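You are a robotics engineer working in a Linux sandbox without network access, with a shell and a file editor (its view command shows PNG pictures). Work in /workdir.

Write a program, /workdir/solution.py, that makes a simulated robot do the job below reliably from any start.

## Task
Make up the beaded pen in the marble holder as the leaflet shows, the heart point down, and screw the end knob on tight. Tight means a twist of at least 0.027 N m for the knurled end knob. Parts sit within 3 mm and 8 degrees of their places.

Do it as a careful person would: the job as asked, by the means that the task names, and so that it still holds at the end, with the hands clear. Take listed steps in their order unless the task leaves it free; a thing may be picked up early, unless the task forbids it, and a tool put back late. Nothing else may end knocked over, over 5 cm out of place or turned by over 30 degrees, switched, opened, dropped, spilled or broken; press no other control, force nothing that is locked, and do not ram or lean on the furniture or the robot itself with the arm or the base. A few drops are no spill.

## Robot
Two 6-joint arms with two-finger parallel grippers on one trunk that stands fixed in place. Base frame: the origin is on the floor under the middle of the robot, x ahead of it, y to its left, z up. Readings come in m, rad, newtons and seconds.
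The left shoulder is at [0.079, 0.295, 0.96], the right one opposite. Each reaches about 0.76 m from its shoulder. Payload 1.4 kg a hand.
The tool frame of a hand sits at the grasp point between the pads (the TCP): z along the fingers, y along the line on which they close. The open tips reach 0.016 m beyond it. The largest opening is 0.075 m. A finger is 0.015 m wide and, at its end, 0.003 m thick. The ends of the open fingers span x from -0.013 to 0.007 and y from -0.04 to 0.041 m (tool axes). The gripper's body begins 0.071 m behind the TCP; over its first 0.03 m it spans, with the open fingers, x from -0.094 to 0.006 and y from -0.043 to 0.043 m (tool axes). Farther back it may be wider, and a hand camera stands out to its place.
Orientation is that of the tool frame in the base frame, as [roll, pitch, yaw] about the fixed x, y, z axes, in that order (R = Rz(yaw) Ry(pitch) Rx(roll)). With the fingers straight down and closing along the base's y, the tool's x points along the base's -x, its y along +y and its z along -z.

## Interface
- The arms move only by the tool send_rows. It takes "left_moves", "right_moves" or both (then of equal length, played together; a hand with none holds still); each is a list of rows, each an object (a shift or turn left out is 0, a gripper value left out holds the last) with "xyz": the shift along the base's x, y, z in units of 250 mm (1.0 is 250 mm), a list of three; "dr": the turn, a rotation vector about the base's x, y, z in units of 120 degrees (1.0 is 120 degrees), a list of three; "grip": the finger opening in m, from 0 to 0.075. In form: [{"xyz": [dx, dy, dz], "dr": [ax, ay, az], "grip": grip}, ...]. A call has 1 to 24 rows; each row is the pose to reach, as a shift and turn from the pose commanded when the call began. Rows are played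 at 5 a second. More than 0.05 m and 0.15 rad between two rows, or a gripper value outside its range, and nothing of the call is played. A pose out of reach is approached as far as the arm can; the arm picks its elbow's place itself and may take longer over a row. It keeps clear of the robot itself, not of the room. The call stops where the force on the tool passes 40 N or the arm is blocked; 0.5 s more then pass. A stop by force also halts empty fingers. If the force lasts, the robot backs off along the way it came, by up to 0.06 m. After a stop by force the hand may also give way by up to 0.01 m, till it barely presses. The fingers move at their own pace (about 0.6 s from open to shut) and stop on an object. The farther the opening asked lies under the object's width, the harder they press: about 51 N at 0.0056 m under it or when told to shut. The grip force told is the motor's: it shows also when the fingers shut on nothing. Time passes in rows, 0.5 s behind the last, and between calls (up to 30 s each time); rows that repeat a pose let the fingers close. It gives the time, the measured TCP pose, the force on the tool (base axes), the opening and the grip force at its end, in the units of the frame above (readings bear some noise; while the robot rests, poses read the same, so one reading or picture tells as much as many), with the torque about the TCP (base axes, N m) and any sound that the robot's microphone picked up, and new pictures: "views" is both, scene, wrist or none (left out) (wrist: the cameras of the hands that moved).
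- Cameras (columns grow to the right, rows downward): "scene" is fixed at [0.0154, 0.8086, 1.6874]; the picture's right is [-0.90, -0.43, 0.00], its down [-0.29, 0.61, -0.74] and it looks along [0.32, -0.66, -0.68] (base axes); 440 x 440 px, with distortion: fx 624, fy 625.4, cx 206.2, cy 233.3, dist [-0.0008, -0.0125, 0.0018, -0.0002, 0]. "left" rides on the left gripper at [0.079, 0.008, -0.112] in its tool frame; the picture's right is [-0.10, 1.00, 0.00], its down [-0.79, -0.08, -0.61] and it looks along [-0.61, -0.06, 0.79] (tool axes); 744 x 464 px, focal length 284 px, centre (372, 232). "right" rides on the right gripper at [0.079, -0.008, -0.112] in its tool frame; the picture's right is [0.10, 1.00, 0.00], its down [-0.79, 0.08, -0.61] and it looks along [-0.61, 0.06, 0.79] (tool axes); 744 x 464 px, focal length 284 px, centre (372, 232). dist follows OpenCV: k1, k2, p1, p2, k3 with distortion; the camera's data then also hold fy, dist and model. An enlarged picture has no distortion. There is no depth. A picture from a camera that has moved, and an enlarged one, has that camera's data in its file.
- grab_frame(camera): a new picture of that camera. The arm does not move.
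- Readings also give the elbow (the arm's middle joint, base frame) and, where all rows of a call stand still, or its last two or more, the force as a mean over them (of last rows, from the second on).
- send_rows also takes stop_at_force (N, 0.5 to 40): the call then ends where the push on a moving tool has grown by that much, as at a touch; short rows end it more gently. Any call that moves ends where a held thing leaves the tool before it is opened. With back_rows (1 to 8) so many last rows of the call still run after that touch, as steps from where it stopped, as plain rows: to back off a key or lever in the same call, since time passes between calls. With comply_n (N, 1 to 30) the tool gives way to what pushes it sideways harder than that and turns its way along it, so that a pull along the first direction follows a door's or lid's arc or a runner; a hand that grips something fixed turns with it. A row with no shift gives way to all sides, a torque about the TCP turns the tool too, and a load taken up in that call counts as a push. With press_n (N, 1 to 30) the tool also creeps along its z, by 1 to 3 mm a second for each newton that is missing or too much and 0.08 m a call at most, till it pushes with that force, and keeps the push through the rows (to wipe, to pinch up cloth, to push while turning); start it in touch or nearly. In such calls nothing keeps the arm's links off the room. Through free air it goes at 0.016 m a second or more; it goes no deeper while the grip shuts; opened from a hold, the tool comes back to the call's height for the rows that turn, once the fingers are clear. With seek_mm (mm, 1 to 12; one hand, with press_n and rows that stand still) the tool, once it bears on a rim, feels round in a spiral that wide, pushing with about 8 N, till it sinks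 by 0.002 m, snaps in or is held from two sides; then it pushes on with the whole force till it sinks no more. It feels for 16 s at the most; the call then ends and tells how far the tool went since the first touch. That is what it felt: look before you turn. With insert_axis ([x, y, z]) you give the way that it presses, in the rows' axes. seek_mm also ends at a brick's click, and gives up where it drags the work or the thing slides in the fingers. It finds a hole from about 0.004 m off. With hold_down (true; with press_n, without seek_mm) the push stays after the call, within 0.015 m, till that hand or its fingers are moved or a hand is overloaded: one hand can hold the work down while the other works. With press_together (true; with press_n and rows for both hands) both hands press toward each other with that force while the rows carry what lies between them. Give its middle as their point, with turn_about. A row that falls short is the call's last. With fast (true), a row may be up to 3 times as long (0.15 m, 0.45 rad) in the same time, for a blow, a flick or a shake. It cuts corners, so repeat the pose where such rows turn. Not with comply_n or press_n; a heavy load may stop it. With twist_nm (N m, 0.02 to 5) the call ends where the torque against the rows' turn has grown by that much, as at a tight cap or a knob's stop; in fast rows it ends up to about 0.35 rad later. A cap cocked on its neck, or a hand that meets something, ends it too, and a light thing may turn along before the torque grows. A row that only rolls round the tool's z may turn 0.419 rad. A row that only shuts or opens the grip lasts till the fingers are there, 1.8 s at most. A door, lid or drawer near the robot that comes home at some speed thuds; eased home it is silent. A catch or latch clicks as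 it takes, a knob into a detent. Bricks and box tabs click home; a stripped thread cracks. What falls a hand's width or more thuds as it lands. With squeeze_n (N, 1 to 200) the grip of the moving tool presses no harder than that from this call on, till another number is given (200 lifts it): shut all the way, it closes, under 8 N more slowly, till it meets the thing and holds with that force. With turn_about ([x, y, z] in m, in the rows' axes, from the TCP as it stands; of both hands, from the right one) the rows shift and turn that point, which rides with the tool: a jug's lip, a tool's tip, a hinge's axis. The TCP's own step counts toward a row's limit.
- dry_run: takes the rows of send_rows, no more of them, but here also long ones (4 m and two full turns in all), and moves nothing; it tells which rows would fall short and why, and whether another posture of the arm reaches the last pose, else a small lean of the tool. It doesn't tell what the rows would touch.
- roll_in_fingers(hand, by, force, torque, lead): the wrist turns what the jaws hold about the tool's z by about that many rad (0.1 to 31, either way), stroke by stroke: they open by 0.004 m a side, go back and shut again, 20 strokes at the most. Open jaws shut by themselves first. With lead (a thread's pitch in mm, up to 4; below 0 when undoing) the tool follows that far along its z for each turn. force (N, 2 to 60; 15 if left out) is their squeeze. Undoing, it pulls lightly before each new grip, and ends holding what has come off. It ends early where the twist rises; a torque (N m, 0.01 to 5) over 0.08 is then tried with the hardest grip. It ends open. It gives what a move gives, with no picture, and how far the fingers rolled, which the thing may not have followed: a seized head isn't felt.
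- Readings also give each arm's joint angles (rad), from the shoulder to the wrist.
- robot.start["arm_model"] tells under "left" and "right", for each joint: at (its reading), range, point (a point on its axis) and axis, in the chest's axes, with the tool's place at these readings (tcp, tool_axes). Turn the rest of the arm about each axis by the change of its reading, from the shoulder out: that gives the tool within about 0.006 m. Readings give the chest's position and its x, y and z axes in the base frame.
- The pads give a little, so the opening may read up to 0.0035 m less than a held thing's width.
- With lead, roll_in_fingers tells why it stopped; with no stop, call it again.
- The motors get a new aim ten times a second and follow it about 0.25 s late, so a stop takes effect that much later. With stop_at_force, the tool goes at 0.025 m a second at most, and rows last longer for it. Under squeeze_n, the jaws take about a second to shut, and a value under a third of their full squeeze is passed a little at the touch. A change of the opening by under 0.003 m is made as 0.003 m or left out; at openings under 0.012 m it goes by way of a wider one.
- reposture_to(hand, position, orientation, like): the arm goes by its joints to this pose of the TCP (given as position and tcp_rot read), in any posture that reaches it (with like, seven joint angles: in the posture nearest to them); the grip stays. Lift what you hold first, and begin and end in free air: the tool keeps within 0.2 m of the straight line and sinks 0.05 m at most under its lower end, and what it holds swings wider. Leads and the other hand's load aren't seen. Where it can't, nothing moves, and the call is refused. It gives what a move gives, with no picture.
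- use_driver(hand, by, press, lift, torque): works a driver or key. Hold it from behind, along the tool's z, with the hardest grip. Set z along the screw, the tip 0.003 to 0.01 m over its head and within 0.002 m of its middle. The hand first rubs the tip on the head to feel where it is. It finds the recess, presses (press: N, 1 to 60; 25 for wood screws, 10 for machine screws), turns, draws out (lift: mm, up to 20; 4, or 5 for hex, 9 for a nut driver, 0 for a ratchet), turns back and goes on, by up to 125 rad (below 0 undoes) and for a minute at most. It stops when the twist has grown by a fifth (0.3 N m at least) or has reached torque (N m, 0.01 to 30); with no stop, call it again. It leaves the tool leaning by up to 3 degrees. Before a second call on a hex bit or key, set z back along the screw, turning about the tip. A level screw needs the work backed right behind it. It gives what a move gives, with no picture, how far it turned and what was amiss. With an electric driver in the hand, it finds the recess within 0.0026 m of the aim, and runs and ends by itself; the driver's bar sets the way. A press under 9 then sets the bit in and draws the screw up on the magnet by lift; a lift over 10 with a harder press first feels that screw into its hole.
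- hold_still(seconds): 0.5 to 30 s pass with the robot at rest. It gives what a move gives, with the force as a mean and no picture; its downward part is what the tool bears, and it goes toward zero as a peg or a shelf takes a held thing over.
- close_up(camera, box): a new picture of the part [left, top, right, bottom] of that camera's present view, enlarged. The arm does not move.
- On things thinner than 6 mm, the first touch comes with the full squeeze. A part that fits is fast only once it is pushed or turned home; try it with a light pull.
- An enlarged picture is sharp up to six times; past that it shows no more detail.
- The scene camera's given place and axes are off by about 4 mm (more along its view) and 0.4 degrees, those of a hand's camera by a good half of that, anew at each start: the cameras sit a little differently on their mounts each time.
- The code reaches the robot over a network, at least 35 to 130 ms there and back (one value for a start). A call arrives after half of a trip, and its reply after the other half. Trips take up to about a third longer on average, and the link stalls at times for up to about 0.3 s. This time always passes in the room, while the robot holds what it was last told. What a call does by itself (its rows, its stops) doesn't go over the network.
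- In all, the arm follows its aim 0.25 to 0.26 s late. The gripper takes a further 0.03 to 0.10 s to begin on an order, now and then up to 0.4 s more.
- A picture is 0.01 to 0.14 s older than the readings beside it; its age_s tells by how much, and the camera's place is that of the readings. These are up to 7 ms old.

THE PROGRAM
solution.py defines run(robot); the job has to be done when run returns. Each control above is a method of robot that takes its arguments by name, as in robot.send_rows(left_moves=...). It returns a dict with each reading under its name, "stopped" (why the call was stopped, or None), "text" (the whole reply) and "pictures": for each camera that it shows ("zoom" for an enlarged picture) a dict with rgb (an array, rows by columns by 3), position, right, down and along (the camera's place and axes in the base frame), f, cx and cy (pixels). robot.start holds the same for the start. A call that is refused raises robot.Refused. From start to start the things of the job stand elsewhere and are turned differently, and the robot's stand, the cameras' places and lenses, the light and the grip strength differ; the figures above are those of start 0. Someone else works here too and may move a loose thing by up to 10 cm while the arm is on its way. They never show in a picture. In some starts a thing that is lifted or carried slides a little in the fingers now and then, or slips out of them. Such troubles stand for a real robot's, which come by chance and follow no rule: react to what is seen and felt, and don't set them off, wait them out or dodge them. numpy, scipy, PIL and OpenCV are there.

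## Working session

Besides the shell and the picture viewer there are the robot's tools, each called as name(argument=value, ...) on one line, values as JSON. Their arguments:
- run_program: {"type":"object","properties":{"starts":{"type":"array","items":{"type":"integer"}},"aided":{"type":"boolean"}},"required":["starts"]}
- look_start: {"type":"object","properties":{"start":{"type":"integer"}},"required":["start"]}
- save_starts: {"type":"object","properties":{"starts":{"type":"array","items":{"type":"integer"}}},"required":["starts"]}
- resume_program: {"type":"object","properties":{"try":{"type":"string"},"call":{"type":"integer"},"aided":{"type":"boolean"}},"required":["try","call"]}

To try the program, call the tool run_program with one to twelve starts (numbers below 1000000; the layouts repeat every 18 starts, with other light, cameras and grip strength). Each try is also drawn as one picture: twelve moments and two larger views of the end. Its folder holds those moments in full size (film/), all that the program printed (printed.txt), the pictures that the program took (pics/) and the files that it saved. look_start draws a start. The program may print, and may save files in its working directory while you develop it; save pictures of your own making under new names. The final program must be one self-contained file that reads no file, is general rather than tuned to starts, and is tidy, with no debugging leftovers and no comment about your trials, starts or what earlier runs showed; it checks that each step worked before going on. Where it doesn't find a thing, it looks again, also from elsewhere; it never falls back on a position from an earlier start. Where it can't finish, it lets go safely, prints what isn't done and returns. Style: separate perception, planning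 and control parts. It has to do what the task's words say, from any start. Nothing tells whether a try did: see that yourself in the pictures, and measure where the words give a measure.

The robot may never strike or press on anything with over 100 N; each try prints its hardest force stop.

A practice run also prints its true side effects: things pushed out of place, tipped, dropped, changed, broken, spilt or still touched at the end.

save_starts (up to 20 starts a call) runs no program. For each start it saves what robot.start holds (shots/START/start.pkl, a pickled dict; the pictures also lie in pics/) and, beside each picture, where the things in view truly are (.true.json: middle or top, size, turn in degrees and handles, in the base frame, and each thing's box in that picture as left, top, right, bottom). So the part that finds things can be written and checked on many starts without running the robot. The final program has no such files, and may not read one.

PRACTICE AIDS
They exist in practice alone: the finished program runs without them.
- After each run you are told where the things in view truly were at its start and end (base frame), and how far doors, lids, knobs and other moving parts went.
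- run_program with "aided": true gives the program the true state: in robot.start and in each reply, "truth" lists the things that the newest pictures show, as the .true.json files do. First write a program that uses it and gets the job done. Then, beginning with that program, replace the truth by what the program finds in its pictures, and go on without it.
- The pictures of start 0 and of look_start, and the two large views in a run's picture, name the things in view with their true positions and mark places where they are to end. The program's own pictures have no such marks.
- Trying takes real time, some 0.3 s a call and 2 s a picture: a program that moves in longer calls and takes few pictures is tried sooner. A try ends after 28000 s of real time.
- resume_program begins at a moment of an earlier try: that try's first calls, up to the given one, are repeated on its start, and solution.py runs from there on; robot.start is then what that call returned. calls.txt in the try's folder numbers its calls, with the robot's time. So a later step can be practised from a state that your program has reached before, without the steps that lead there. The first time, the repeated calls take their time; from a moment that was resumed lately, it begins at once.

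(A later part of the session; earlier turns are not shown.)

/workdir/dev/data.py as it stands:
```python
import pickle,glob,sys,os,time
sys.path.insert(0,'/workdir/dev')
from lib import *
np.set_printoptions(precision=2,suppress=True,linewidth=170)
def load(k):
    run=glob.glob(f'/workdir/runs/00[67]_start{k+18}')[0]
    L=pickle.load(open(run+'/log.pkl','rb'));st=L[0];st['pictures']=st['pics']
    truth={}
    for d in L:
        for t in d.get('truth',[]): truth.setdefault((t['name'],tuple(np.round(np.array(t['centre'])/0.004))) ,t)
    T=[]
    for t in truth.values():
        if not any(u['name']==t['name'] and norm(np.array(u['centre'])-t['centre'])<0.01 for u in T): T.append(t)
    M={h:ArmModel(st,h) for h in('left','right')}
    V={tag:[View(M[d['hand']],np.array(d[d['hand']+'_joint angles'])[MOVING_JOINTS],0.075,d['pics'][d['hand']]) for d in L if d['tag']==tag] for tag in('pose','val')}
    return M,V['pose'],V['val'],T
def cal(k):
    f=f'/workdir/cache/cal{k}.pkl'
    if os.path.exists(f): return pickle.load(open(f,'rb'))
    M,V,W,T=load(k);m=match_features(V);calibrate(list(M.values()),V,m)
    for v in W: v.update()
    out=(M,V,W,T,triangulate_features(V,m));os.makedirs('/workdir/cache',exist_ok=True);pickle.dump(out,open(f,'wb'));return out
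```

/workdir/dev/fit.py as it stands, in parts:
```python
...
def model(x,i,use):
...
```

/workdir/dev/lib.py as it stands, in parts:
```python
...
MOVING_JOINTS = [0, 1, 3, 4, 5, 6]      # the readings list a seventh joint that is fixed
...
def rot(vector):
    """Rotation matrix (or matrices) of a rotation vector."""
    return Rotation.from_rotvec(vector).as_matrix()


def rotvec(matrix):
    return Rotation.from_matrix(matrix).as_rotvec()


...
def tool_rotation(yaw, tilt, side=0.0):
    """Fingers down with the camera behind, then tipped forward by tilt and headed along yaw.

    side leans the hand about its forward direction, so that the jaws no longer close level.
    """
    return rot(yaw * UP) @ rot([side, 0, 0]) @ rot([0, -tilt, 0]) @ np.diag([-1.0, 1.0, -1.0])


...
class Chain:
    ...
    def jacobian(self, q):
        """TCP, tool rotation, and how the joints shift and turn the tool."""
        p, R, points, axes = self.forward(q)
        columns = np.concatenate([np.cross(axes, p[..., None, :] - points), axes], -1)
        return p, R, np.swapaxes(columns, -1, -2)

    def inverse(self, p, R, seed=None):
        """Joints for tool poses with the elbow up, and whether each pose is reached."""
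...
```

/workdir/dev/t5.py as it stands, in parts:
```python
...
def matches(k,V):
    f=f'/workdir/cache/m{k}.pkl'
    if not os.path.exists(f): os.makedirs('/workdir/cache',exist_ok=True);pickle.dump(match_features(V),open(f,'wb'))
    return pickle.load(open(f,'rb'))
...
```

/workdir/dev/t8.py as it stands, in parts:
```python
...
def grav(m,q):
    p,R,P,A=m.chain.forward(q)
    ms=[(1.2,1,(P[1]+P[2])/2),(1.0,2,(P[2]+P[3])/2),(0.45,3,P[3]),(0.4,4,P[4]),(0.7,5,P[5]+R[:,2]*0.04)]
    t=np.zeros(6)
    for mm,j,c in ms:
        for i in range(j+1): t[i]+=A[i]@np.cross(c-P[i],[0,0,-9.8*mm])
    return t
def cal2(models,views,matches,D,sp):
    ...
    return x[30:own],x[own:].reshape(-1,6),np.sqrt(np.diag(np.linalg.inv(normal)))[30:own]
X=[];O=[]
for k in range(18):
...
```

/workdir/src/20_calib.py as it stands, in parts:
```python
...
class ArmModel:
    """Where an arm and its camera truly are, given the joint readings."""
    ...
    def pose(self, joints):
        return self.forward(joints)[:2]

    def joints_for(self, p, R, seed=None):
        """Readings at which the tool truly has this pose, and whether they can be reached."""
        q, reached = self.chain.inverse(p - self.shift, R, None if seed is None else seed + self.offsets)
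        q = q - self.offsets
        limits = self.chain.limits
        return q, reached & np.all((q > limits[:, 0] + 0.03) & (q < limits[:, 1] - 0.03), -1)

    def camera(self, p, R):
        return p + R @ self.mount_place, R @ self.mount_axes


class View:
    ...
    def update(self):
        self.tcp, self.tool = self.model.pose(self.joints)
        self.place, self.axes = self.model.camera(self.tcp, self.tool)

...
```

View /workdir/a.png

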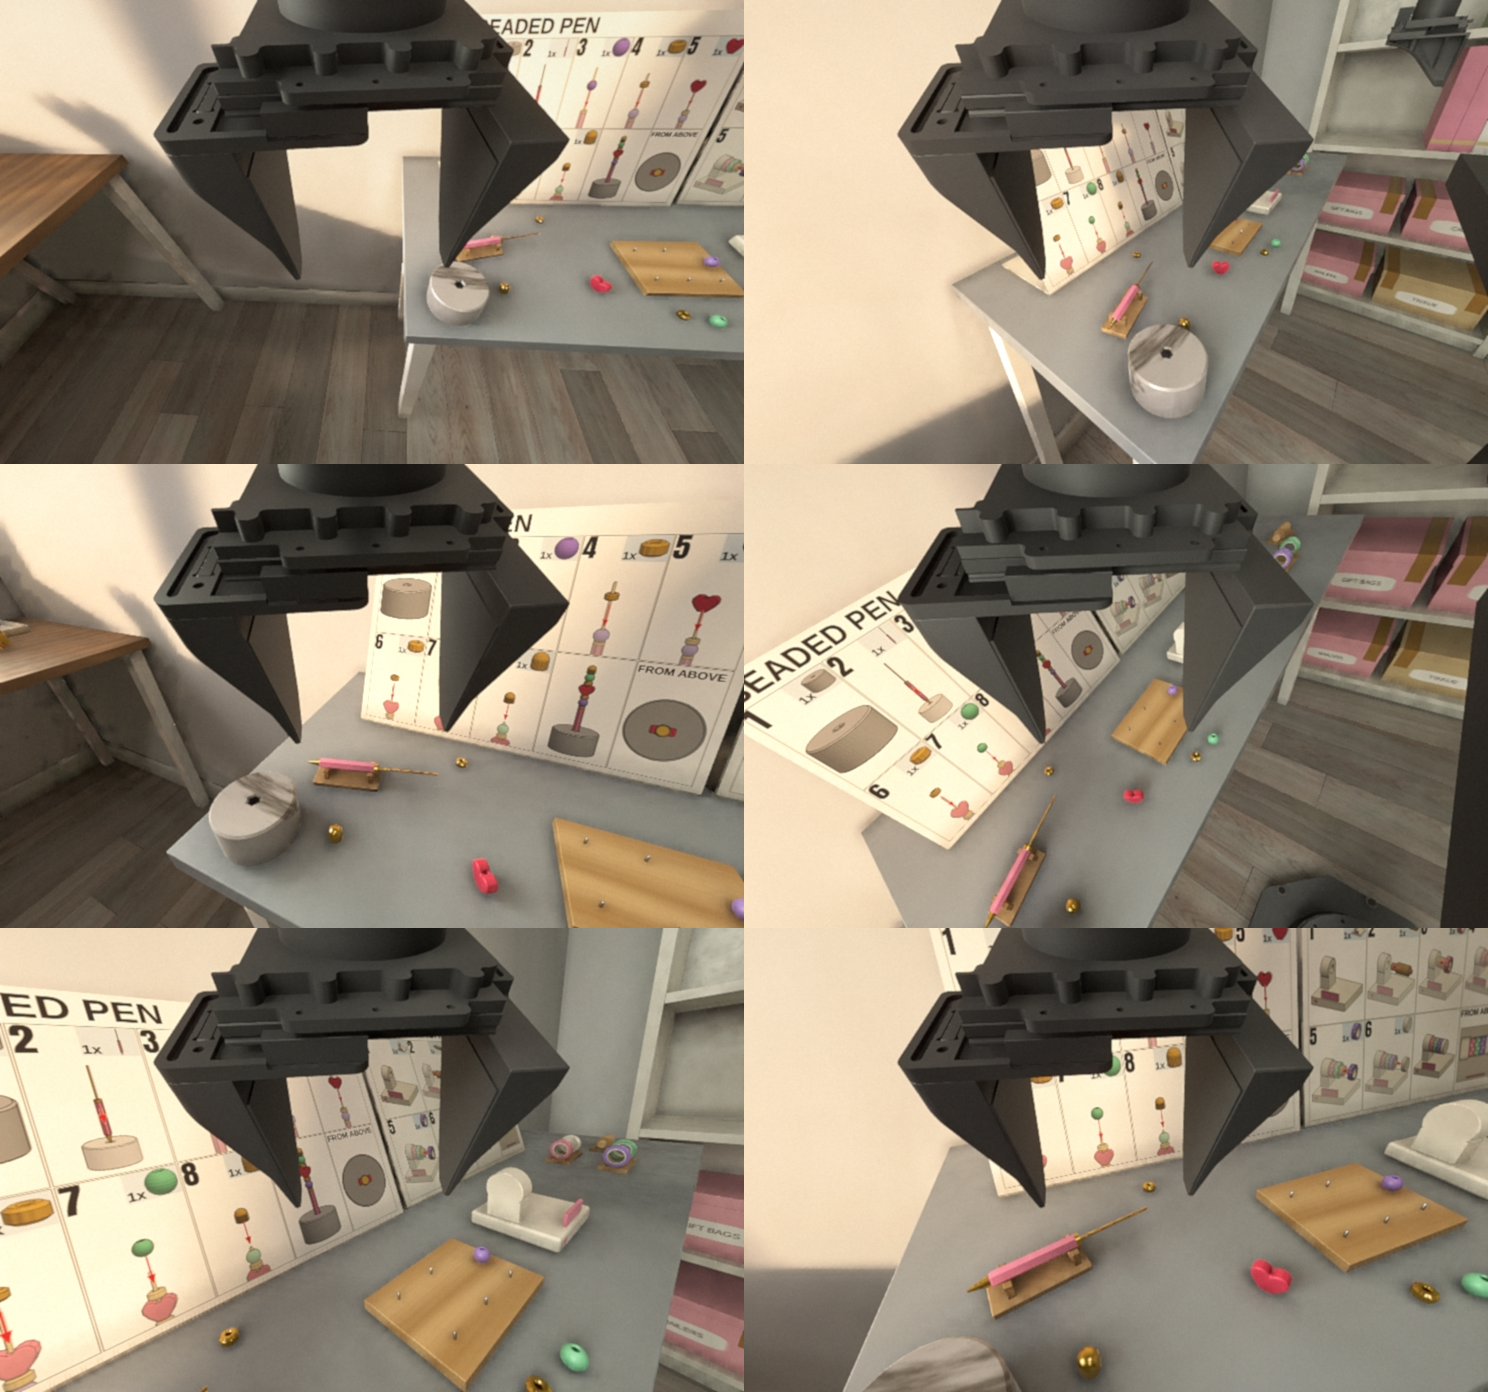

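```bash
cd /workdir; cat dev/lag.py; cd dev; timeout 100 python3 lag.py | head -80; cat t5.py; cat ../runs/004_start1/printed.txt | head -60
```

```text
import pickle,sys
sys.path.insert(0,'/workdir/dev')
from kin import *
import cv2
np.set_printoptions(precision=1,suppress=True,linewidth=170)
st=pickle.load(open('shots/1/start.pkl','rb'));K=Kin(st,'left')
def track(run):
    L=pickle.load(open(run+'/log.pkl','rb'))
    p=np.array(st['left_position']);R=eul(st['left_tcp_rot']);out=[]
    for d in L:
        if d.get('hand')!='left': continue
        r=d['rows'][-1];p=p+np.array(r['xyz'])*.25;R=rv(np.array(r['dr'])*np.radians(120))@R
        q=np.array(d['left_joint angles'])[J];qc,e=K.ik(p,R,q);out.append((qc,q))
    return np.array(out)
A=track('runs/005_start1');B=track('runs/004_start1')
img=np.full((900,1500,3),255,np.uint8)
def plot(k,x,y,xr,yr,line=True,c=(200,0,0)):
    ox,oy=(k%4)*375,(k//4)*300
    P=np.c_[ox+20+(x-xr[0])/(xr[1]-xr[0])*340,oy+280-(y-yr[0])/(yr[1]-yr[0])*260].astype(np.int32)
    cv2.rectangle(img,(ox+20,oy+20),(ox+360,oy+280),(0,0,0));cv2.putText(img,'%.0f..%.0f / %.0f..%.0f'%(*xr,*yr),(ox+25,oy+15),0,0.45,(0,0,0))
    if line: cv2.polylines(img,[P],False,(180,180,180))
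    for a in P: cv2.circle(img,tuple(map(int,a)),2,c,-1)
for j in range(6):
    x=(B[4:,0,j]-B[4,0,j])*1000;y=(B[4:,1,j]-B[4,0,j])*1000
    m=max(abs(x).max(),abs(y).max());plot(j,x,y,(-m,m),(-m,m))
    dq=np.diff(A[:,0,j]);lag=(A[1:,0,j]-A[1:,1,j])*1000
    plot(6+j,A[1:,0,j][dq>0]*1000,lag[dq>0],(A[:,0,j].min()*1000,A[:,0,j].max()*1000),(-25,25),False,(0,0,255))
    plot(6+j,A[1:,0,j][dq<0]*1000,lag[dq<0],(A[:,0,j].min()*1000,A[:,0,j].max()*1000),(-25,25),False)
    print(j,'+',lag[dq>0].mean().round(1),lag[dq>0].std().round(1),'-',lag[dq<0].mean().round(1),lag[dq<0].std().round(1))
cv2.imwrite('a.png',img)
from data import *
def matches(k,V):
    f=f'/workdir/cache/m{k}.pkl'
    if not os.path.exists(f): os.makedirs('/workdir/cache',exist_ok=True);pickle.dump(match_features(V),open(f,'wb'))
    return pickle.load(open(f,'rb'))
def blob(v,n,c):
    hsv=cv2.cvtColor(v.rgb,cv2.COLOR_RGB2HSV).astype(int);h,s=hsv[...,0],hsv[...,1]
    m={'green bead':(h>45)&(h<90)&(s>60),'purple bead':(h>120)&(h<160)&(s>50)}[n]
    m=ndimage.binary_fill_holes(m).astype(np.uint8)
    nn,lab,stt,cen=cv2.connectedComponentsWithStats(m);uv=v.project(c)
    if not v.inside(uv,20): return
    A=np.pi*(0.008*v.f/v.depth(c))**2
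    o=[k for k in range(1,nn) if stt[k,4]>0.7*A and np.linalg.norm(cen[k]+.5-uv)<25]
    if len(o)==1: return cen[o[0]]+.5
if __name__=='__main__':
  for k in range(18):
    M,V,W,T=load(k);m=matches(k,V+W);m=[x for x in m if x[1]<len(V)]
    r=calibrate(list(M.values()),V,m)
    for v in W: v.update()
    print(k,end=' ')
    for t in T:
        if t['name'] in('green bead','purple bead'):
            c=np.array(t['centre']);o=[(v,blob(v,t['name'],c)) for v in V];o=[a for a in o if a[1] is not None]
            if len(o)<3: continue
            X=nearest_point(np.array([v.place for v,_ in o]),np.array([v.ray(u) for v,u in o]))
            print(len(o),((X-c)*1000).round(1),end=' ')
            for v in W:
                u=blob(v,t['name'],c)
                if u is not None: print(v.model.side[0],((u-v.project(X))*v.depth(X)/v.f*1000).round(1),end=' ')
    print()
/workdir/runs/004_start1
time: 2.9
left_position: [0.5135, 0.1002, 0.9124]
left_tcp_rot: [-3.134, 0.513, 2.737]
left_force: [-4.5, 3.2, -0.5]
left_moment: [0.02, 0.06, -0.01]
left_grip_width: 0.075
left_gripper_force: 0.1
left_joint angles: [0.414, 0.586, 0.0, 1.37, 0.672, 1.569, 0.007]
left_elbow: [0.212, 0.2329, 1.18]
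right_position: [0.293, -0.4139, 0.9707]
right_tcp_rot: [-3.133, -0.003, 3.138]
right_force: [1.1, -0.2, 0.5]
right_moment: [0.0, 0.0, 0.0]
right_grip_width: 0.075
right_gripper_force: 0.1
right_joint angles: [-0.386, 0.105, 0.0, 1.752, 1.285, 1.581, -0.382]
right_elbow: [0.104, -0.318, 1.223]
left joints allow a turn about the tool's z of: [2.094, -2.094]
chest position: [-0.0001, 0.0, 0.9601]
chest axes: [[1.0, 0.0, 0.0], [0.0, 1.0, 0.0], [0.0, 0.0, 1.0]]
err [-0.6 -0.6 -0.3] [-0.126   0.156   0.0364]
err [-0.2 -0.9 -0.1] [ 0.0395 -0.1055 -0.1016]
err [ 0.2 -0.6  0. ] [ 0.1299 -0.1461 -0.2162]
err [ 0.3 -0.6  0. ] [ 0.1299 -0.1461 -0.2162]
0 0.001 [ 2.5 -0.1 -0.2] [ 0.08 -0.25 -0.04] [ 0.417  0.604  1.356  0.653  1.571 -0.003] [-7.2, 2.8, -2.4]
0 0.001 [ 3.9 -1.1  1. ] [-0.03 -0.51 -0.16] [ 0.417  0.607  1.349  0.653  1.573 -0.003] [-0.2, -0.3, 0.2]
0 0.001 [ 4.2 -0.6  0.5] [ 0.01 -0.41 -0.16] [ 0.417  0.609  1.349  0.653  1.573 -0.003] [-3.9, 2.3, -1.0]
0 0.001 [ 5.1 -0.6  0.6] [-0.08 -0.49 -0.07] [ 0.415  0.611  1.344  0.653  1.573 -0.005] [-4.1, 1.2, -0.1]
0 0.001 [ 6.9 -1.5  1.1] [-0.13 -0.72 -0.04] [ 0.415  0.614  1.337  0.654  1.573 -0.005] [-4.7, 1.9, -0.6]
0 0.001 [ 8.1 -1.6  1. ] [-0.17 -0.83 -0.04] [ 0.415  0.62   1.332  0.654  1.573 -0.005] [-3.4, 0.0, 0.4]
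0 0.001 [10.1 -2.6  1.5] [-0.22 -0.93 -0.04] [ 0.415  0.627  1.318  0.658  1.573 -0.005] [-5.0, 2.7, -2.0]
0 0.001 [11.5 -2.3  1.5] [-0.2  -0.88  0.07] [ 0.414  0.632  1.311  0.66   1.573 -0.005] [-5.7, 1.1, -1.7]
0 0.001 [11.5 -2.3  1.6] [-0.2  -0.88  0.07] [ 0.414  0.632  1.311  0.66   1.573 -0.005] [-5.2, 1.4, -1.1]
0 0.001 [12.2 -2.7  1.6] [-0.2  -0.88  0.07] [ 0.414  0.634  1.307  0.661  1.573 -0.005] [-5.5, 0.9, -1.9]
0 -0.001 [12.2 -2.6  1.7] [-0.24 -0.98  0.07] [ 0.414  0.634  1.307  0.661  1.573 -0.005] [-2.6, 0.9, 0.4]
0 -0.001 [12.1 -2.8  1.7] [-0.24 -0.98  0.07] [ 0.414  0.634  1.307  0.661  1.573 -0.005] [-1.8, 0.3, -0.9]
0 -0.001 [12.1 -2.7  1.7] [-0.24 -0.98  0.07] [ 0.414  0.634  1.307  0.66   1.573 -0.005] [0.5, -0.9, 0.3]
0 -0.001 [11.8 -2.9  1.4] [-0.24 -0.98 -0.04] [ 0.415  0.632  1.311  0.66   1.573 -0.003] [4.5, -2.1, 1.0]
0 -0.001 [ 9.8 -2.  -1. ] [-0.06 -0.56 -0.04] [ 0.415  0.632  1.318  0.66   1.573 -0.005] [3.0, -0.8, 1.0]
0 -0.001 [ 8.3 -1.4 -3. ] [ 0.08 -0.25 -0.04] [ 0.415  0.632  1.325  0.658  1.573 -0.005] [3.0, -1.8, 0.3]
0 -0.001 [ 7.1 -1.3 -4.1] [ 0.15 -0.09 -0.04] [ 0.415  0.63   1.328  0.658  1.573 -0.005] [3.8, -0.8, 1.1]
0 -0.001 [ 6.  -1.  -5.6] [ 0.25  0.12 -0.04] [ 0.415  0.63   1.333  0.658  1.573 -0.005] [4.5, -1.3, 0.6]
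0 -0.001 [ 4.4 -0.2 -7.5] [ 0.32  0.27 -0.04] [ 0.415  0.627  1.344  0.654  1.573 -0.005] [4.9, -2.5, 0.3]
0 -0.001 [ 4.3 -0.2 -7.5] [ 0.32  0.27 -0.04] [ 0.415  0.627  1.344  0.654  1.573 -0.005] [3.8, -1.7, 0.5]
0 -0.001 [ 3.3 -0.5 -7.2] [ 0.36  0.38 -0.16] [ 0.417  0.623  1.349  0.653  1.573 -0.005] [4.3, -1.7, -0.7]
0 -0.001 [ 2.3  0.  -7. ] [ 0.36  0.38 -0.16] [ 0.417  0.62   1.356  0.651  1.573 -0.005] [3.6, -1.8, 1.1]
0 -0.001 [ 1.2  0.1 -7.1] [ 0.36  0.38 -0.16] [ 0.417  0.614  1.363  0.649  1.573 -0.005] [3.8, -1.8, 1.2]
0 -0.001 [-0.1  0.8 -7.4] [ 0.36  0.38 -0.16] [ 0.417  0.609  1.374  0.644  1.573 -0.005] [5.2, -1.8, 0.6]
0 -0.001 [-1.   0.8 -7.3] [ 0.36  0.38 -0.16] [ 0.419  0.606  1.377  0.644  1.573 -0.003] [4.1, -2.2, 0.5]
0 -0.001 [-1.3  0.7 -6.9] [ 0.36  0.38 -0.27] [ 0.419  0.604  1.381  0.642  1.573 -0.003] [4.0, -1.1, 0.7]
0 -0.001 [-2.2  0.7 -6.6] [ 0.36  0.38 -0.27] [ 0.419  0.6    1.384  0.642  1.573 -0.003] [4.5, -1.5, 1.0]
0 -0.001 [-3.6  0.6 -6.9] [ 0.36  0.38 -0.33] [ 0.421  0.597  1.393  0.637  1.573 -0.003] [5.0, -1.8, 0.1]
0 -0.001 [-4.7  0.6 -7.9] [ 0.39  0.43 -0.33] [ 0.422  0.593  1.4    0.634  1.573 -0.003] [3.7, -1.7, 0.5]
0 -0.001 [-6.   0.3 -7.5] [ 0.36  0.38 -0.33] [ 0.422  0.588  1.407  0.632  1.573 -0.002] [4.6, -1.5, 1.2]
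0 0.001 [-6.   0.3 -7.6] [ 0.36  0.38 -0.33] [ 0.422  0.59   1.407  0.632  1.573 -0.002] [2.2, 0.0, -0.7]
0 0.001 [-5.8  0.5 -7.6] [ 0.36  0.38 -0.33] [ 0.422  0.59   1.407  0.632  1.573 -0.002] [0.6, 0.4, -0.9]
0 0.001 [-5.8  0.4 -7.5] [ 0.36  0.38 -0.33] [ 0.422  0.59   1.405  0.632  1.573 -0.002] [-0.6, 0.8, -0.6]
0 0.001 [-5.4  0.7 -7.1] [ 0.36  0.38 -0.22] [ 0.422  0.59   1.403  0.634  1.573 -0.002] [-2.0, 1.5, -0.7]
0 0.001 [-3.9  1.1 -6.5] [ 0.27  0.17 -0.16] [ 0.421  0.592  1.4    0.634  1.573 -0.003] [-7.0, 1.9, -1.4]Traceback (most recent call last):
  File "/workdir/dev/lag.py", line 6, in <module>
    st=pickle.load(open('shots/1/start.pkl','rb'));K=Kin(st,'left')
                   ~~~~^^^^^^^^^^^^^^^^^^^^^^^^^^
FileNotFoundError: [Errno 2] No such file or directory: 'shots/1/start.pkl'
```

```bash
cd /workdir; timeout 100 python3 dev/lag.py; cat runs/006_start18/calls.txt | head -8; ls runs/006_start18; cat runs/006_start18/printed.txt | head
```

```text
0 + 3.5 2.5 - -2.7 2.9
1 + 13.7 7.1 - -9.0 8.2
2 + 5.2 8.1 - -12.1 14.9
3 + 5.0 7.4 - -3.1 6.9
4 + 7.4 4.5 - -6.0 2.9
5 + 5.4 5.2 - -8.5 2.7
1 3.0 s send_rows
2 5.0 s send_rows
3 7.7 s send_rows
4 10.9 s send_rows
5 13.7 s send_rows
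6 16.3 s send_rows
7 19.5 s send_rows
8 21.9 s send_rows
calls.txt
film
film.png
log.pkl
pics
printed.txt
solution.py
```

View /workdir/a.png

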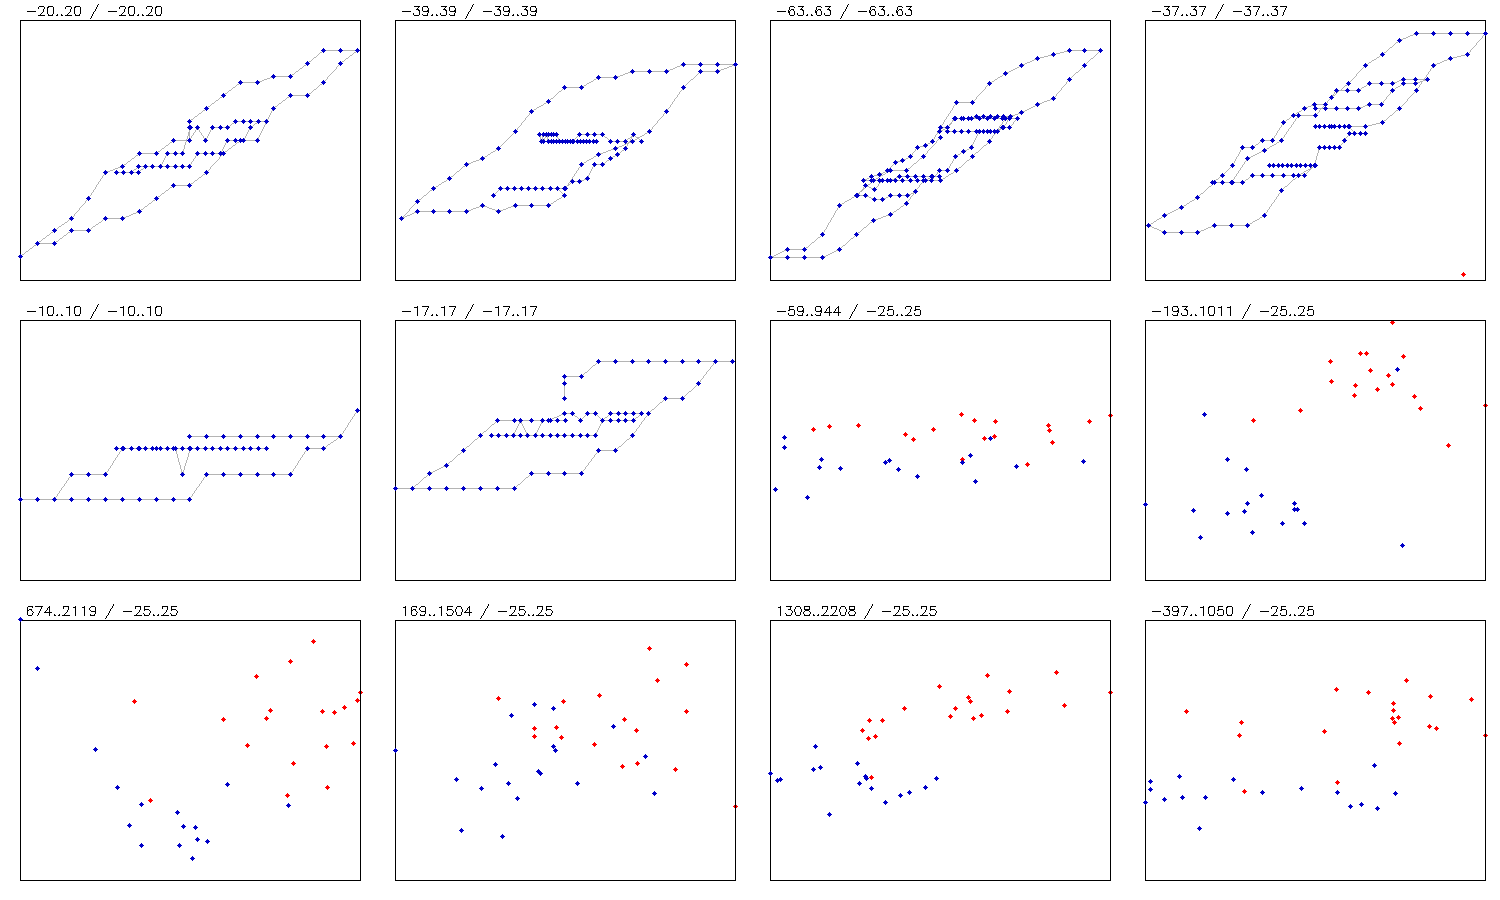

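```bash
cd /workdir; python3 - <<'P'
import sys
sys.path.insert(0,'dev')
from data import *
np.set_printoptions(precision=3,suppress=True,linewidth=170)
L=pickle.load(open('runs/006_start18/log.pkl','rb'));st=L[0];st['pictures']=st['pics']
print([k for k in L[3]], L[3]['pics']['left'].keys())
print({k:v for k,v in L[3]['pics']['left'].items() if k!='rgb'}); print(L[3]['left_joint angles'],L[3]['left_position'],L[3]['left_tcp_rot'],st['arm_model']['left'])
for run,s in (('runs/006_start18',None),('runs/006_start19',None),('runs/004_start1',1)):
    L=pickle.load(open(run+'/log.pkl','rb'))
    if s is None: st=L[0];st['pictures']=st['pics']
    else: st=pickle.load(open('shots/1/start.pkl','rb'))
    m=ArmModel(st,'left');E=[];C=[]
    for d in L[1:]:
        if d.get('hand')!='left': continue
        q=np.array(d['left_joint angles'])[MOVING_JOINTS];q=np.radians(np.round(np.degrees(q),1))
        p,R=m.pose(q);Rr=Rotation.from_euler('xyz',d['left_tcp_rot']).as_matrix()
        E.append(np.r_[d['left_position']-p,rotvec(Rr@R.T)])
        if d['pics'] and 'left' in d['pics']:
            P=d['pics']['left'];c,A=m.camera(p,R);C.append(np.r_[P['position']-c,rotvec(np.array([P['right'],P['down'],P['along']]).T@A.T)])
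    print(np.std(E,0)*1000,np.mean(E,0)*1000,np.std(C,0)*1000)
P
```

```text
['stopped', 'text', 'time', 'left_position', 'left_tcp_rot', 'left_force', 'left_mean force', 'left_moment', 'left_grip_width', 'left_gripper_force', 'left_joint angles', 'left_elbow', 'right_position', 'right_tcp_rot', 'right_force', 'right_mean force', 'right_moment', 'right_grip_width', 'right_gripper_force', 'right_joint angles', 'right_elbow', "left joints allow a turn about the tool's z of", 'chest position', 'chest axes', 'truth', 'tag', 'rows', 'hand', 'pics'] dict_keys(['position', 'right', 'down', 'along', 'f', 'cx', 'cy', 'age_s', 'rgb'])
{'position': array([0.308, 0.429, 1.026]), 'right': array([0.757, 0.652, 0.048]), 'down': array([ 0.265, -0.372,  0.889]), 'along': array([ 0.598, -0.66 , -0.455]), 'f': 284.3, 'cx': 372.0, 'cy': 232.0, 'age_s': 0.024}
[-0.199, 0.079, 0.0, 1.829, 0.967, 1.213, -0.923] [0.3887, 0.3406, 0.9581] [3.134, 0.442, 2.369] {'at': [-0.71017, 0.06789, 0.0, 1.78984, 1.27426, 1.58301, -0.70651], 'range': [[-2.58309, 3.01942], [-1.53589, 2.05949], [0.0, 0.0], [0.03491, 3.05433], [-1.53589, 1.53589], [0.03491, 3.10669], [-2.05949, 2.05949]], 'point': [[0.06, 0.3, -0.0409], [0.0752, 0.313, 0.0], [0.0752, 0.313, 0.0], [0.0888, 0.3247, 0.2634], [0.2798, 0.489, 0.2516], [0.3103, 0.5152, 0.178], [0.2803, 0.49, 0.1423]], 'axis': [[0.0, 0.0, -1.0], [-0.652, 0.7582, 0.0], [0.0, 0.0, 0.0], [-0.652, 0.7582, 0.0], [-0.652, 0.7582, 0.0], [0.7582, 0.6519, 0.0096], [0.0007, -0.0156, 0.9999]], 'slides': [False, False, False, False, False, False, False], 'tcp': [0.2362, 0.4919, 0.0113], 'tool_axes': [[-1.0, -0.0037, 0.0006], [-0.0037, 0.9999, 0.0156], [-0.0007, 0.0156, -0.9999]]}
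[0.202 0.242 0.233 0.757 0.961 0.814] [-0.153  0.053  0.087 -0.016  0.398  0.792] [0.187 0.215 0.222 0.605 0.871 0.9  ]
[0.19  0.172 0.214 0.567 0.72  0.958] [-0.076  0.104 -0.155  0.074  0.068  0.166] [0.274 0.427 0.119 1.144 0.712 0.609]
[0.238 0.255 0.336 0.762 1.103 0.909] [ 0.041  0.222 -0.008 -0.104  0.117  0.558] nan
numpy/_core/_methods.py:222: RuntimeWarning: Degrees of freedom <= 0 for slice
  ret = _var(a, axis=axis, dtype=dtype, out=out, ddof=ddof,
numpy/_core/_methods.py:180: RuntimeWarning: invalid value encountered in divide
  arrmean = um.true_divide(arrmean, div, out=arrmean,
numpy/_core/_methods.py:214: RuntimeWarning: invalid value encountered in scalar divide
  ret = ret.dtype.type(ret / rcount)
```

```bash
cd /workdir; python3 - <<'P'
import sys
sys.path.insert(0,'dev')
from data import *
np.set_printoptions(precision=6,suppress=True,linewidth=170)
L=pickle.load(open('runs/006_start18/log.pkl','rb'));st=L[0];st['pictures']=st['pics']
for d in L[1:4]:
    print({k:v for k,v in d['pics']['left'].items() if k!='rgb'}); print(d['left_position'],d['left_tcp_rot'])
print(L[3]['text'][:1500])
np.set_printoptions(precision=2,suppress=True,linewidth=170)
m=ArmModel(st,'left')
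for d in L[1:11]:
    P=d['pics']['left'];A=rot(rotvec(np.array([P['right'],P['down'],P['along']]).T));R=A@m.mount_axes.T;p=P['position']-R@m.mount_place
    q=np.array(d['left_joint angles'])[MOVING_JOINTS];q2,ok=m.chain.inverse(p,R,q)
    Rr=Rotation.from_euler('xyz',d['left_tcp_rot']).as_matrix()
    q3,ok=m.chain.inverse(np.array(d['left_position']),Rr,q)
    print((q2-q)*1000,(q3-q)*1000,(p-d['left_position'])*1000,rotvec(R@Rr.T)*1000)
# right arm at rest during left moves
print(np.array([d['right_position'] for d in L[1:11]])*1000,np.array([d['right_tcp_rot'] for d in L[1:11]])*1000,np.array([d['right_joint angles'] for d in L[1:11]])*1000)
P
```

```text
Traceback (most recent call last):
  File "<stdin>", line 7, in <module>
KeyError: 'left'
```

```bash
cd /workdir; python3 - <<'P'
import sys
sys.path.insert(0,'dev')
from data import *
np.set_printoptions(precision=6,suppress=True,linewidth=170)
L=pickle.load(open('runs/006_start18/log.pkl','rb'));st=L[0];st['pictures']=st['pics']
for d in L[2:4]:
    print({k:v for k,v in d['pics']['left'].items() if k!='rgb'}); print(d['left_position'],d['left_tcp_rot'])
print(L[3]['text'][:1000])
np.set_printoptions(precision=2,suppress=True,linewidth=170)
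m=ArmModel(st,'left')
for d in L[2:12]:
    P=d['pics']['left'];A=rot(rotvec(np.array([P['right'],P['down'],P['along']]).T));R=A@m.mount_axes.T;p=P['position']-R@m.mount_place
    q=np.array(d['left_joint angles'])[MOVING_JOINTS];q2,ok=m.chain.inverse(p,R,q)
    Rr=Rotation.from_euler('xyz',d['left_tcp_rot']).as_matrix()
    q3,ok=m.chain.inverse(np.array(d['left_position']),Rr,q)
    print((q2-q)*1000,(q3-q)*1000,(p-d['left_position'])*1000,rotvec(R@Rr.T)*1000)
print(np.c_[np.array([d['right_position'] for d in L[1:8]])*1000,np.array([d['right_tcp_rot'] for d in L[1:8]])*1000,np.array([d['right_joint angles'] for d in L[1:8]])*1000])
P
```

```text
{'position': array([0.1917, 0.3537, 1.1214]), 'right': array([-0.0755,  0.9971,  0.0072]), 'down': array([0.7411, 0.0513, 0.6694]), 'along': array([ 0.6671,  0.0559, -0.7429]), 'f': 284.3, 'cx': 372.0, 'cy': 232.0, 'age_s': 0.044}
[0.2793, 0.3616, 1.0155] [-3.142, 0.075, -2.969]
{'position': array([0.3078, 0.4287, 1.0261]), 'right': array([0.7566, 0.6523, 0.0477]), 'down': array([ 0.2649, -0.3724,  0.8894]), 'along': array([ 0.5979, -0.6603, -0.4545]), 'f': 284.3, 'cx': 372.0, 'cy': 232.0, 'age_s': 0.024}
[0.3887, 0.3406, 0.9581] [3.134, 0.442, 2.369]
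time: 7.7
left_position: [0.3887, 0.3406, 0.9581]
left_tcp_rot: [3.134, 0.442, 2.369]
left_force: [-1.1, 0.4, -0.4]
left_mean force: [-0.86, -0.05, 1.05]
left_moment: [0.02, 0.01, 0.05]
left_grip_width: 0.075
left_gripper_force: 0.1
left_joint angles: [-0.199, 0.079, 0.0, 1.829, 0.967, 1.213, -0.923]
left_elbow: [0.1001, 0.3081, 1.2231]
right_position: [0.2385, -0.3989, 0.9993]
right_tcp_rot: [-3.133, -0.002, 3.14]
right_force: [-2.4, 2.3, -1.2]
right_mean force: [-1.8, 1.26, -1.49]
right_moment: [-0.07, -0.02, -0.02]
right_grip_width: 0.075
right_gripper_force: 0.1
right_joint angles: [-0.414, -0.11, 0.0, 1.854, 1.396, 1.58, -0.412]
right_elbow: [0.052, -0.2959, 1.222]
left joints allow a turn about the tool's z of: [1.047, -3.142]
chest position: [0.0001, 0.0001, 0.9599]
chest axes: [[1.0, 0.0, 0.0], [0.0, 1.0, 0.0], [0.0, 0.0, 1.0]]
[ 1.43 -0.08  0.57 -1.41  0.44  2.02] [ 0.44  0.57 -1.17  0.51  0.5   0.7 ] [ 0.14 -0.27 -0.31] [ 0.06 -0.83  0.32]
[ 1.32 -0.56 -0.61  0.23  0.47  2.01] [-0.3  -0.64  0.58 -0.61  1.32  1.64] [ 0.19 -0.66  0.31] [-0.87 -0.31 -1.51]
[ 0.7  -0.43  0.54  0.53 -0.67 -0.02] [-0.36 -0.92  1.09 -0.3  -1.73 -0.94] [-0.05 -0.17  0.02] [ 1.11  0.17 -0.16]
[ 0.98  1.32 -1.35  0.3  -0.14  2.11] [-0.54 -0.72  0.7   1.41 -1.09  0.35] [ 0.58 -0.49  0.26] [-0.12 -0.65  0.41]
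[ 0.54  1.23 -1.42  1.48  0.22  2.14] [-0.68  0.66 -1.18  1.52 -0.93  0.97] [-0.05 -0.31 -0.12] [ 0.76 -0.5   0.1 ]
[ 0.95  0.1  -3.73  1.94 -0.72 -0.02] [ 0.86  0.22 -3.83  3.14  0.1   1.28] [ 0.13 -0.27 -0.02] [-1.17 -0.24 -1.44]
[-0.22  1.32 -0.25  0.45 -0.18  0.78] [-0.06  1.3  -0.91  1.69  0.5   1.46] [ 0.06 -0.11 -0.17] [-0.81  0.13 -0.55]
[ 0.35  0.73 -2.76 -0.09  1.06  0.25] [ 0.53 -1.44  1.14 -0.88  1.73 -0.18] [ 0.49 -0.53  0.3 ] [-1.18 -0.08  0.19]
[-0.09  1.61 -2.59  0.16  1.4   1.52] [-0.19 -0.23 -0.52  0.5   0.93  0.68] [ 0.46 -0.33 -0.12] [-0.41 -0.38  0.85]
[-1.46  0.9  -0.06  0.2   0.12  0.43] [-1.47 -0.02  0.98  0.87  0.28 -0.47] [ 0.37 -0.22 -0.06] [-0.73 -0.62  0.78]
[[  238.5  -398.3   999.1 -3133.     -2.   3140.   -410.   -110.      0.   1854.   1396.   1580.   -408. ]
 [  238.4  -398.8   999.2 -3133.     -2.   3140.   -414.   -110.      0.   1854.   1396.   1580.   -412. ]
 [  238.5  -398.9   999.3 -3133.     -2.   3140.   -414.   -110.      0.   1854.   1396.   1580.   -412. ]
 [  238.6  -399.    999.4 -3133.      0.   3140.   -414.   -110.      0.   1852.   1396.   1580.   -412. ]
 [  238.7  -399.1   999.5 -3133.      0.   3140.   -414.   -108.      0.   1852.   1396.   1580.   -412. ]
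 [  238.8  -399.2   999.6 -3133.      0.   3140.   -414.   -108.      0.   1852.   1396.   1580.   -412. ]
 [  238.8  -399.2   999.7 -3133.      0.   3138.   -414.   -108.      0.   1850.   1396.   1580.   -412. ]]
```

```bash
cd /workdir; cat > dev/t9.py <<'E'
src=open('/workdir/dev/t8.py').read().split('X=[];O=[]')[0].replace('0.0009','0.002')
exec(src)
def fine(m,d,h,mode):
    q=np.array(d[h+'_joint angles'])[MOVING_JOINTS]
    if mode=='read': return q
    p,R,J=m.chain.jacobian(q)
    rows=[np.eye(6)/0.6e-3,J[:3]/0.1e-3,J[3:]/0.6e-3]
    rhs=[np.zeros(6),(d[h+'_position']-p)/0.1e-3,rotvec(Rotation.from_euler('xyz',d[h+'_tcp_rot']).as_matrix()@R.T)/0.6e-3]
    if mode=='tcp': return q+np.linalg.lstsq(np.vstack(rows),np.concatenate(rhs),rcond=None)[0]
    P=d['pics'][h];A=rot(rotvec(np.array([P['right'],P['down'],P['along']]).T));Rc=A@m.mount_axes.T;pc=P['position']-Rc@m.mount_place
    return m.chain.inverse(pc,Rc,q)[0]
for mode in('read','tcp','cam'):
  X=[];O=[]
  for k in range(0,18,2):
    M,V,W,T=load(k);A=V+W;m=matches(k,A)
    L=pickle.load(open(glob.glob(f'/workdir/runs/00[67]_start{k+18}')[0]+'/log.pkl','rb'))
    ds=[d for d in L if d['tag']=='pose']+[d for d in L if d['tag']=='val']
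    for v,d in zip(A,ds): v.joints=fine(v.model,d,v.model.side,mode);v.update()
    for h in M:
        prev=M[h].chain.rest if h=='left' else M[h].joints_for(np.array([.24,-.4,1.]),tool_rotation(0,0))[0]
        for v in A:
            if v.model.side!=h: continue
            v.D=np.hstack([np.diag(np.sign(v.joints-prev)),np.diag(grav(v.model,v.joints))]);prev=v.joints
    x,o,sd=cal2(list(M.values()),A,m,[v.D for v in A],np.r_[[0.005]*6,[0.01]*6]);X.append(x*1000);O.append(o*1000)
  print(mode,np.std(O,(0,1)),np.mean(X,0),np.std(X,0))
E
cd dev; timeout 500 python3 -u t9.py
```

```text
read [0.77 0.57 0.59 0.65 1.04 0.75] [-2.48 -0.56  0.25 -0.55 -1.79 -0.7   0.    0.5  -0.06  7.45  6.61 -0.  ] [0.21 0.36 0.53 0.5  0.53 0.36 0.   0.29 1.21 1.55 3.59 0.  ]
tcp [0.65 0.51 0.5  0.6  0.99 0.67] [-2.5  -0.49  0.26 -0.55 -1.8  -0.67  0.    0.49 -0.03  7.49  6.56 -0.  ] [0.25 0.3  0.58 0.49 0.55 0.37 0.   0.25 1.11 1.33 2.87 0.  ]
cam [0.63 0.5  0.49 0.6  0.98 0.64] [-2.53 -0.51  0.2  -0.57 -1.78 -0.71  0.    0.51  0.01  7.49  6.4  -0.  ] [0.3  0.27 0.61 0.41 0.57 0.38 0.   0.26 1.12 1.55 2.87 0.  ]
```

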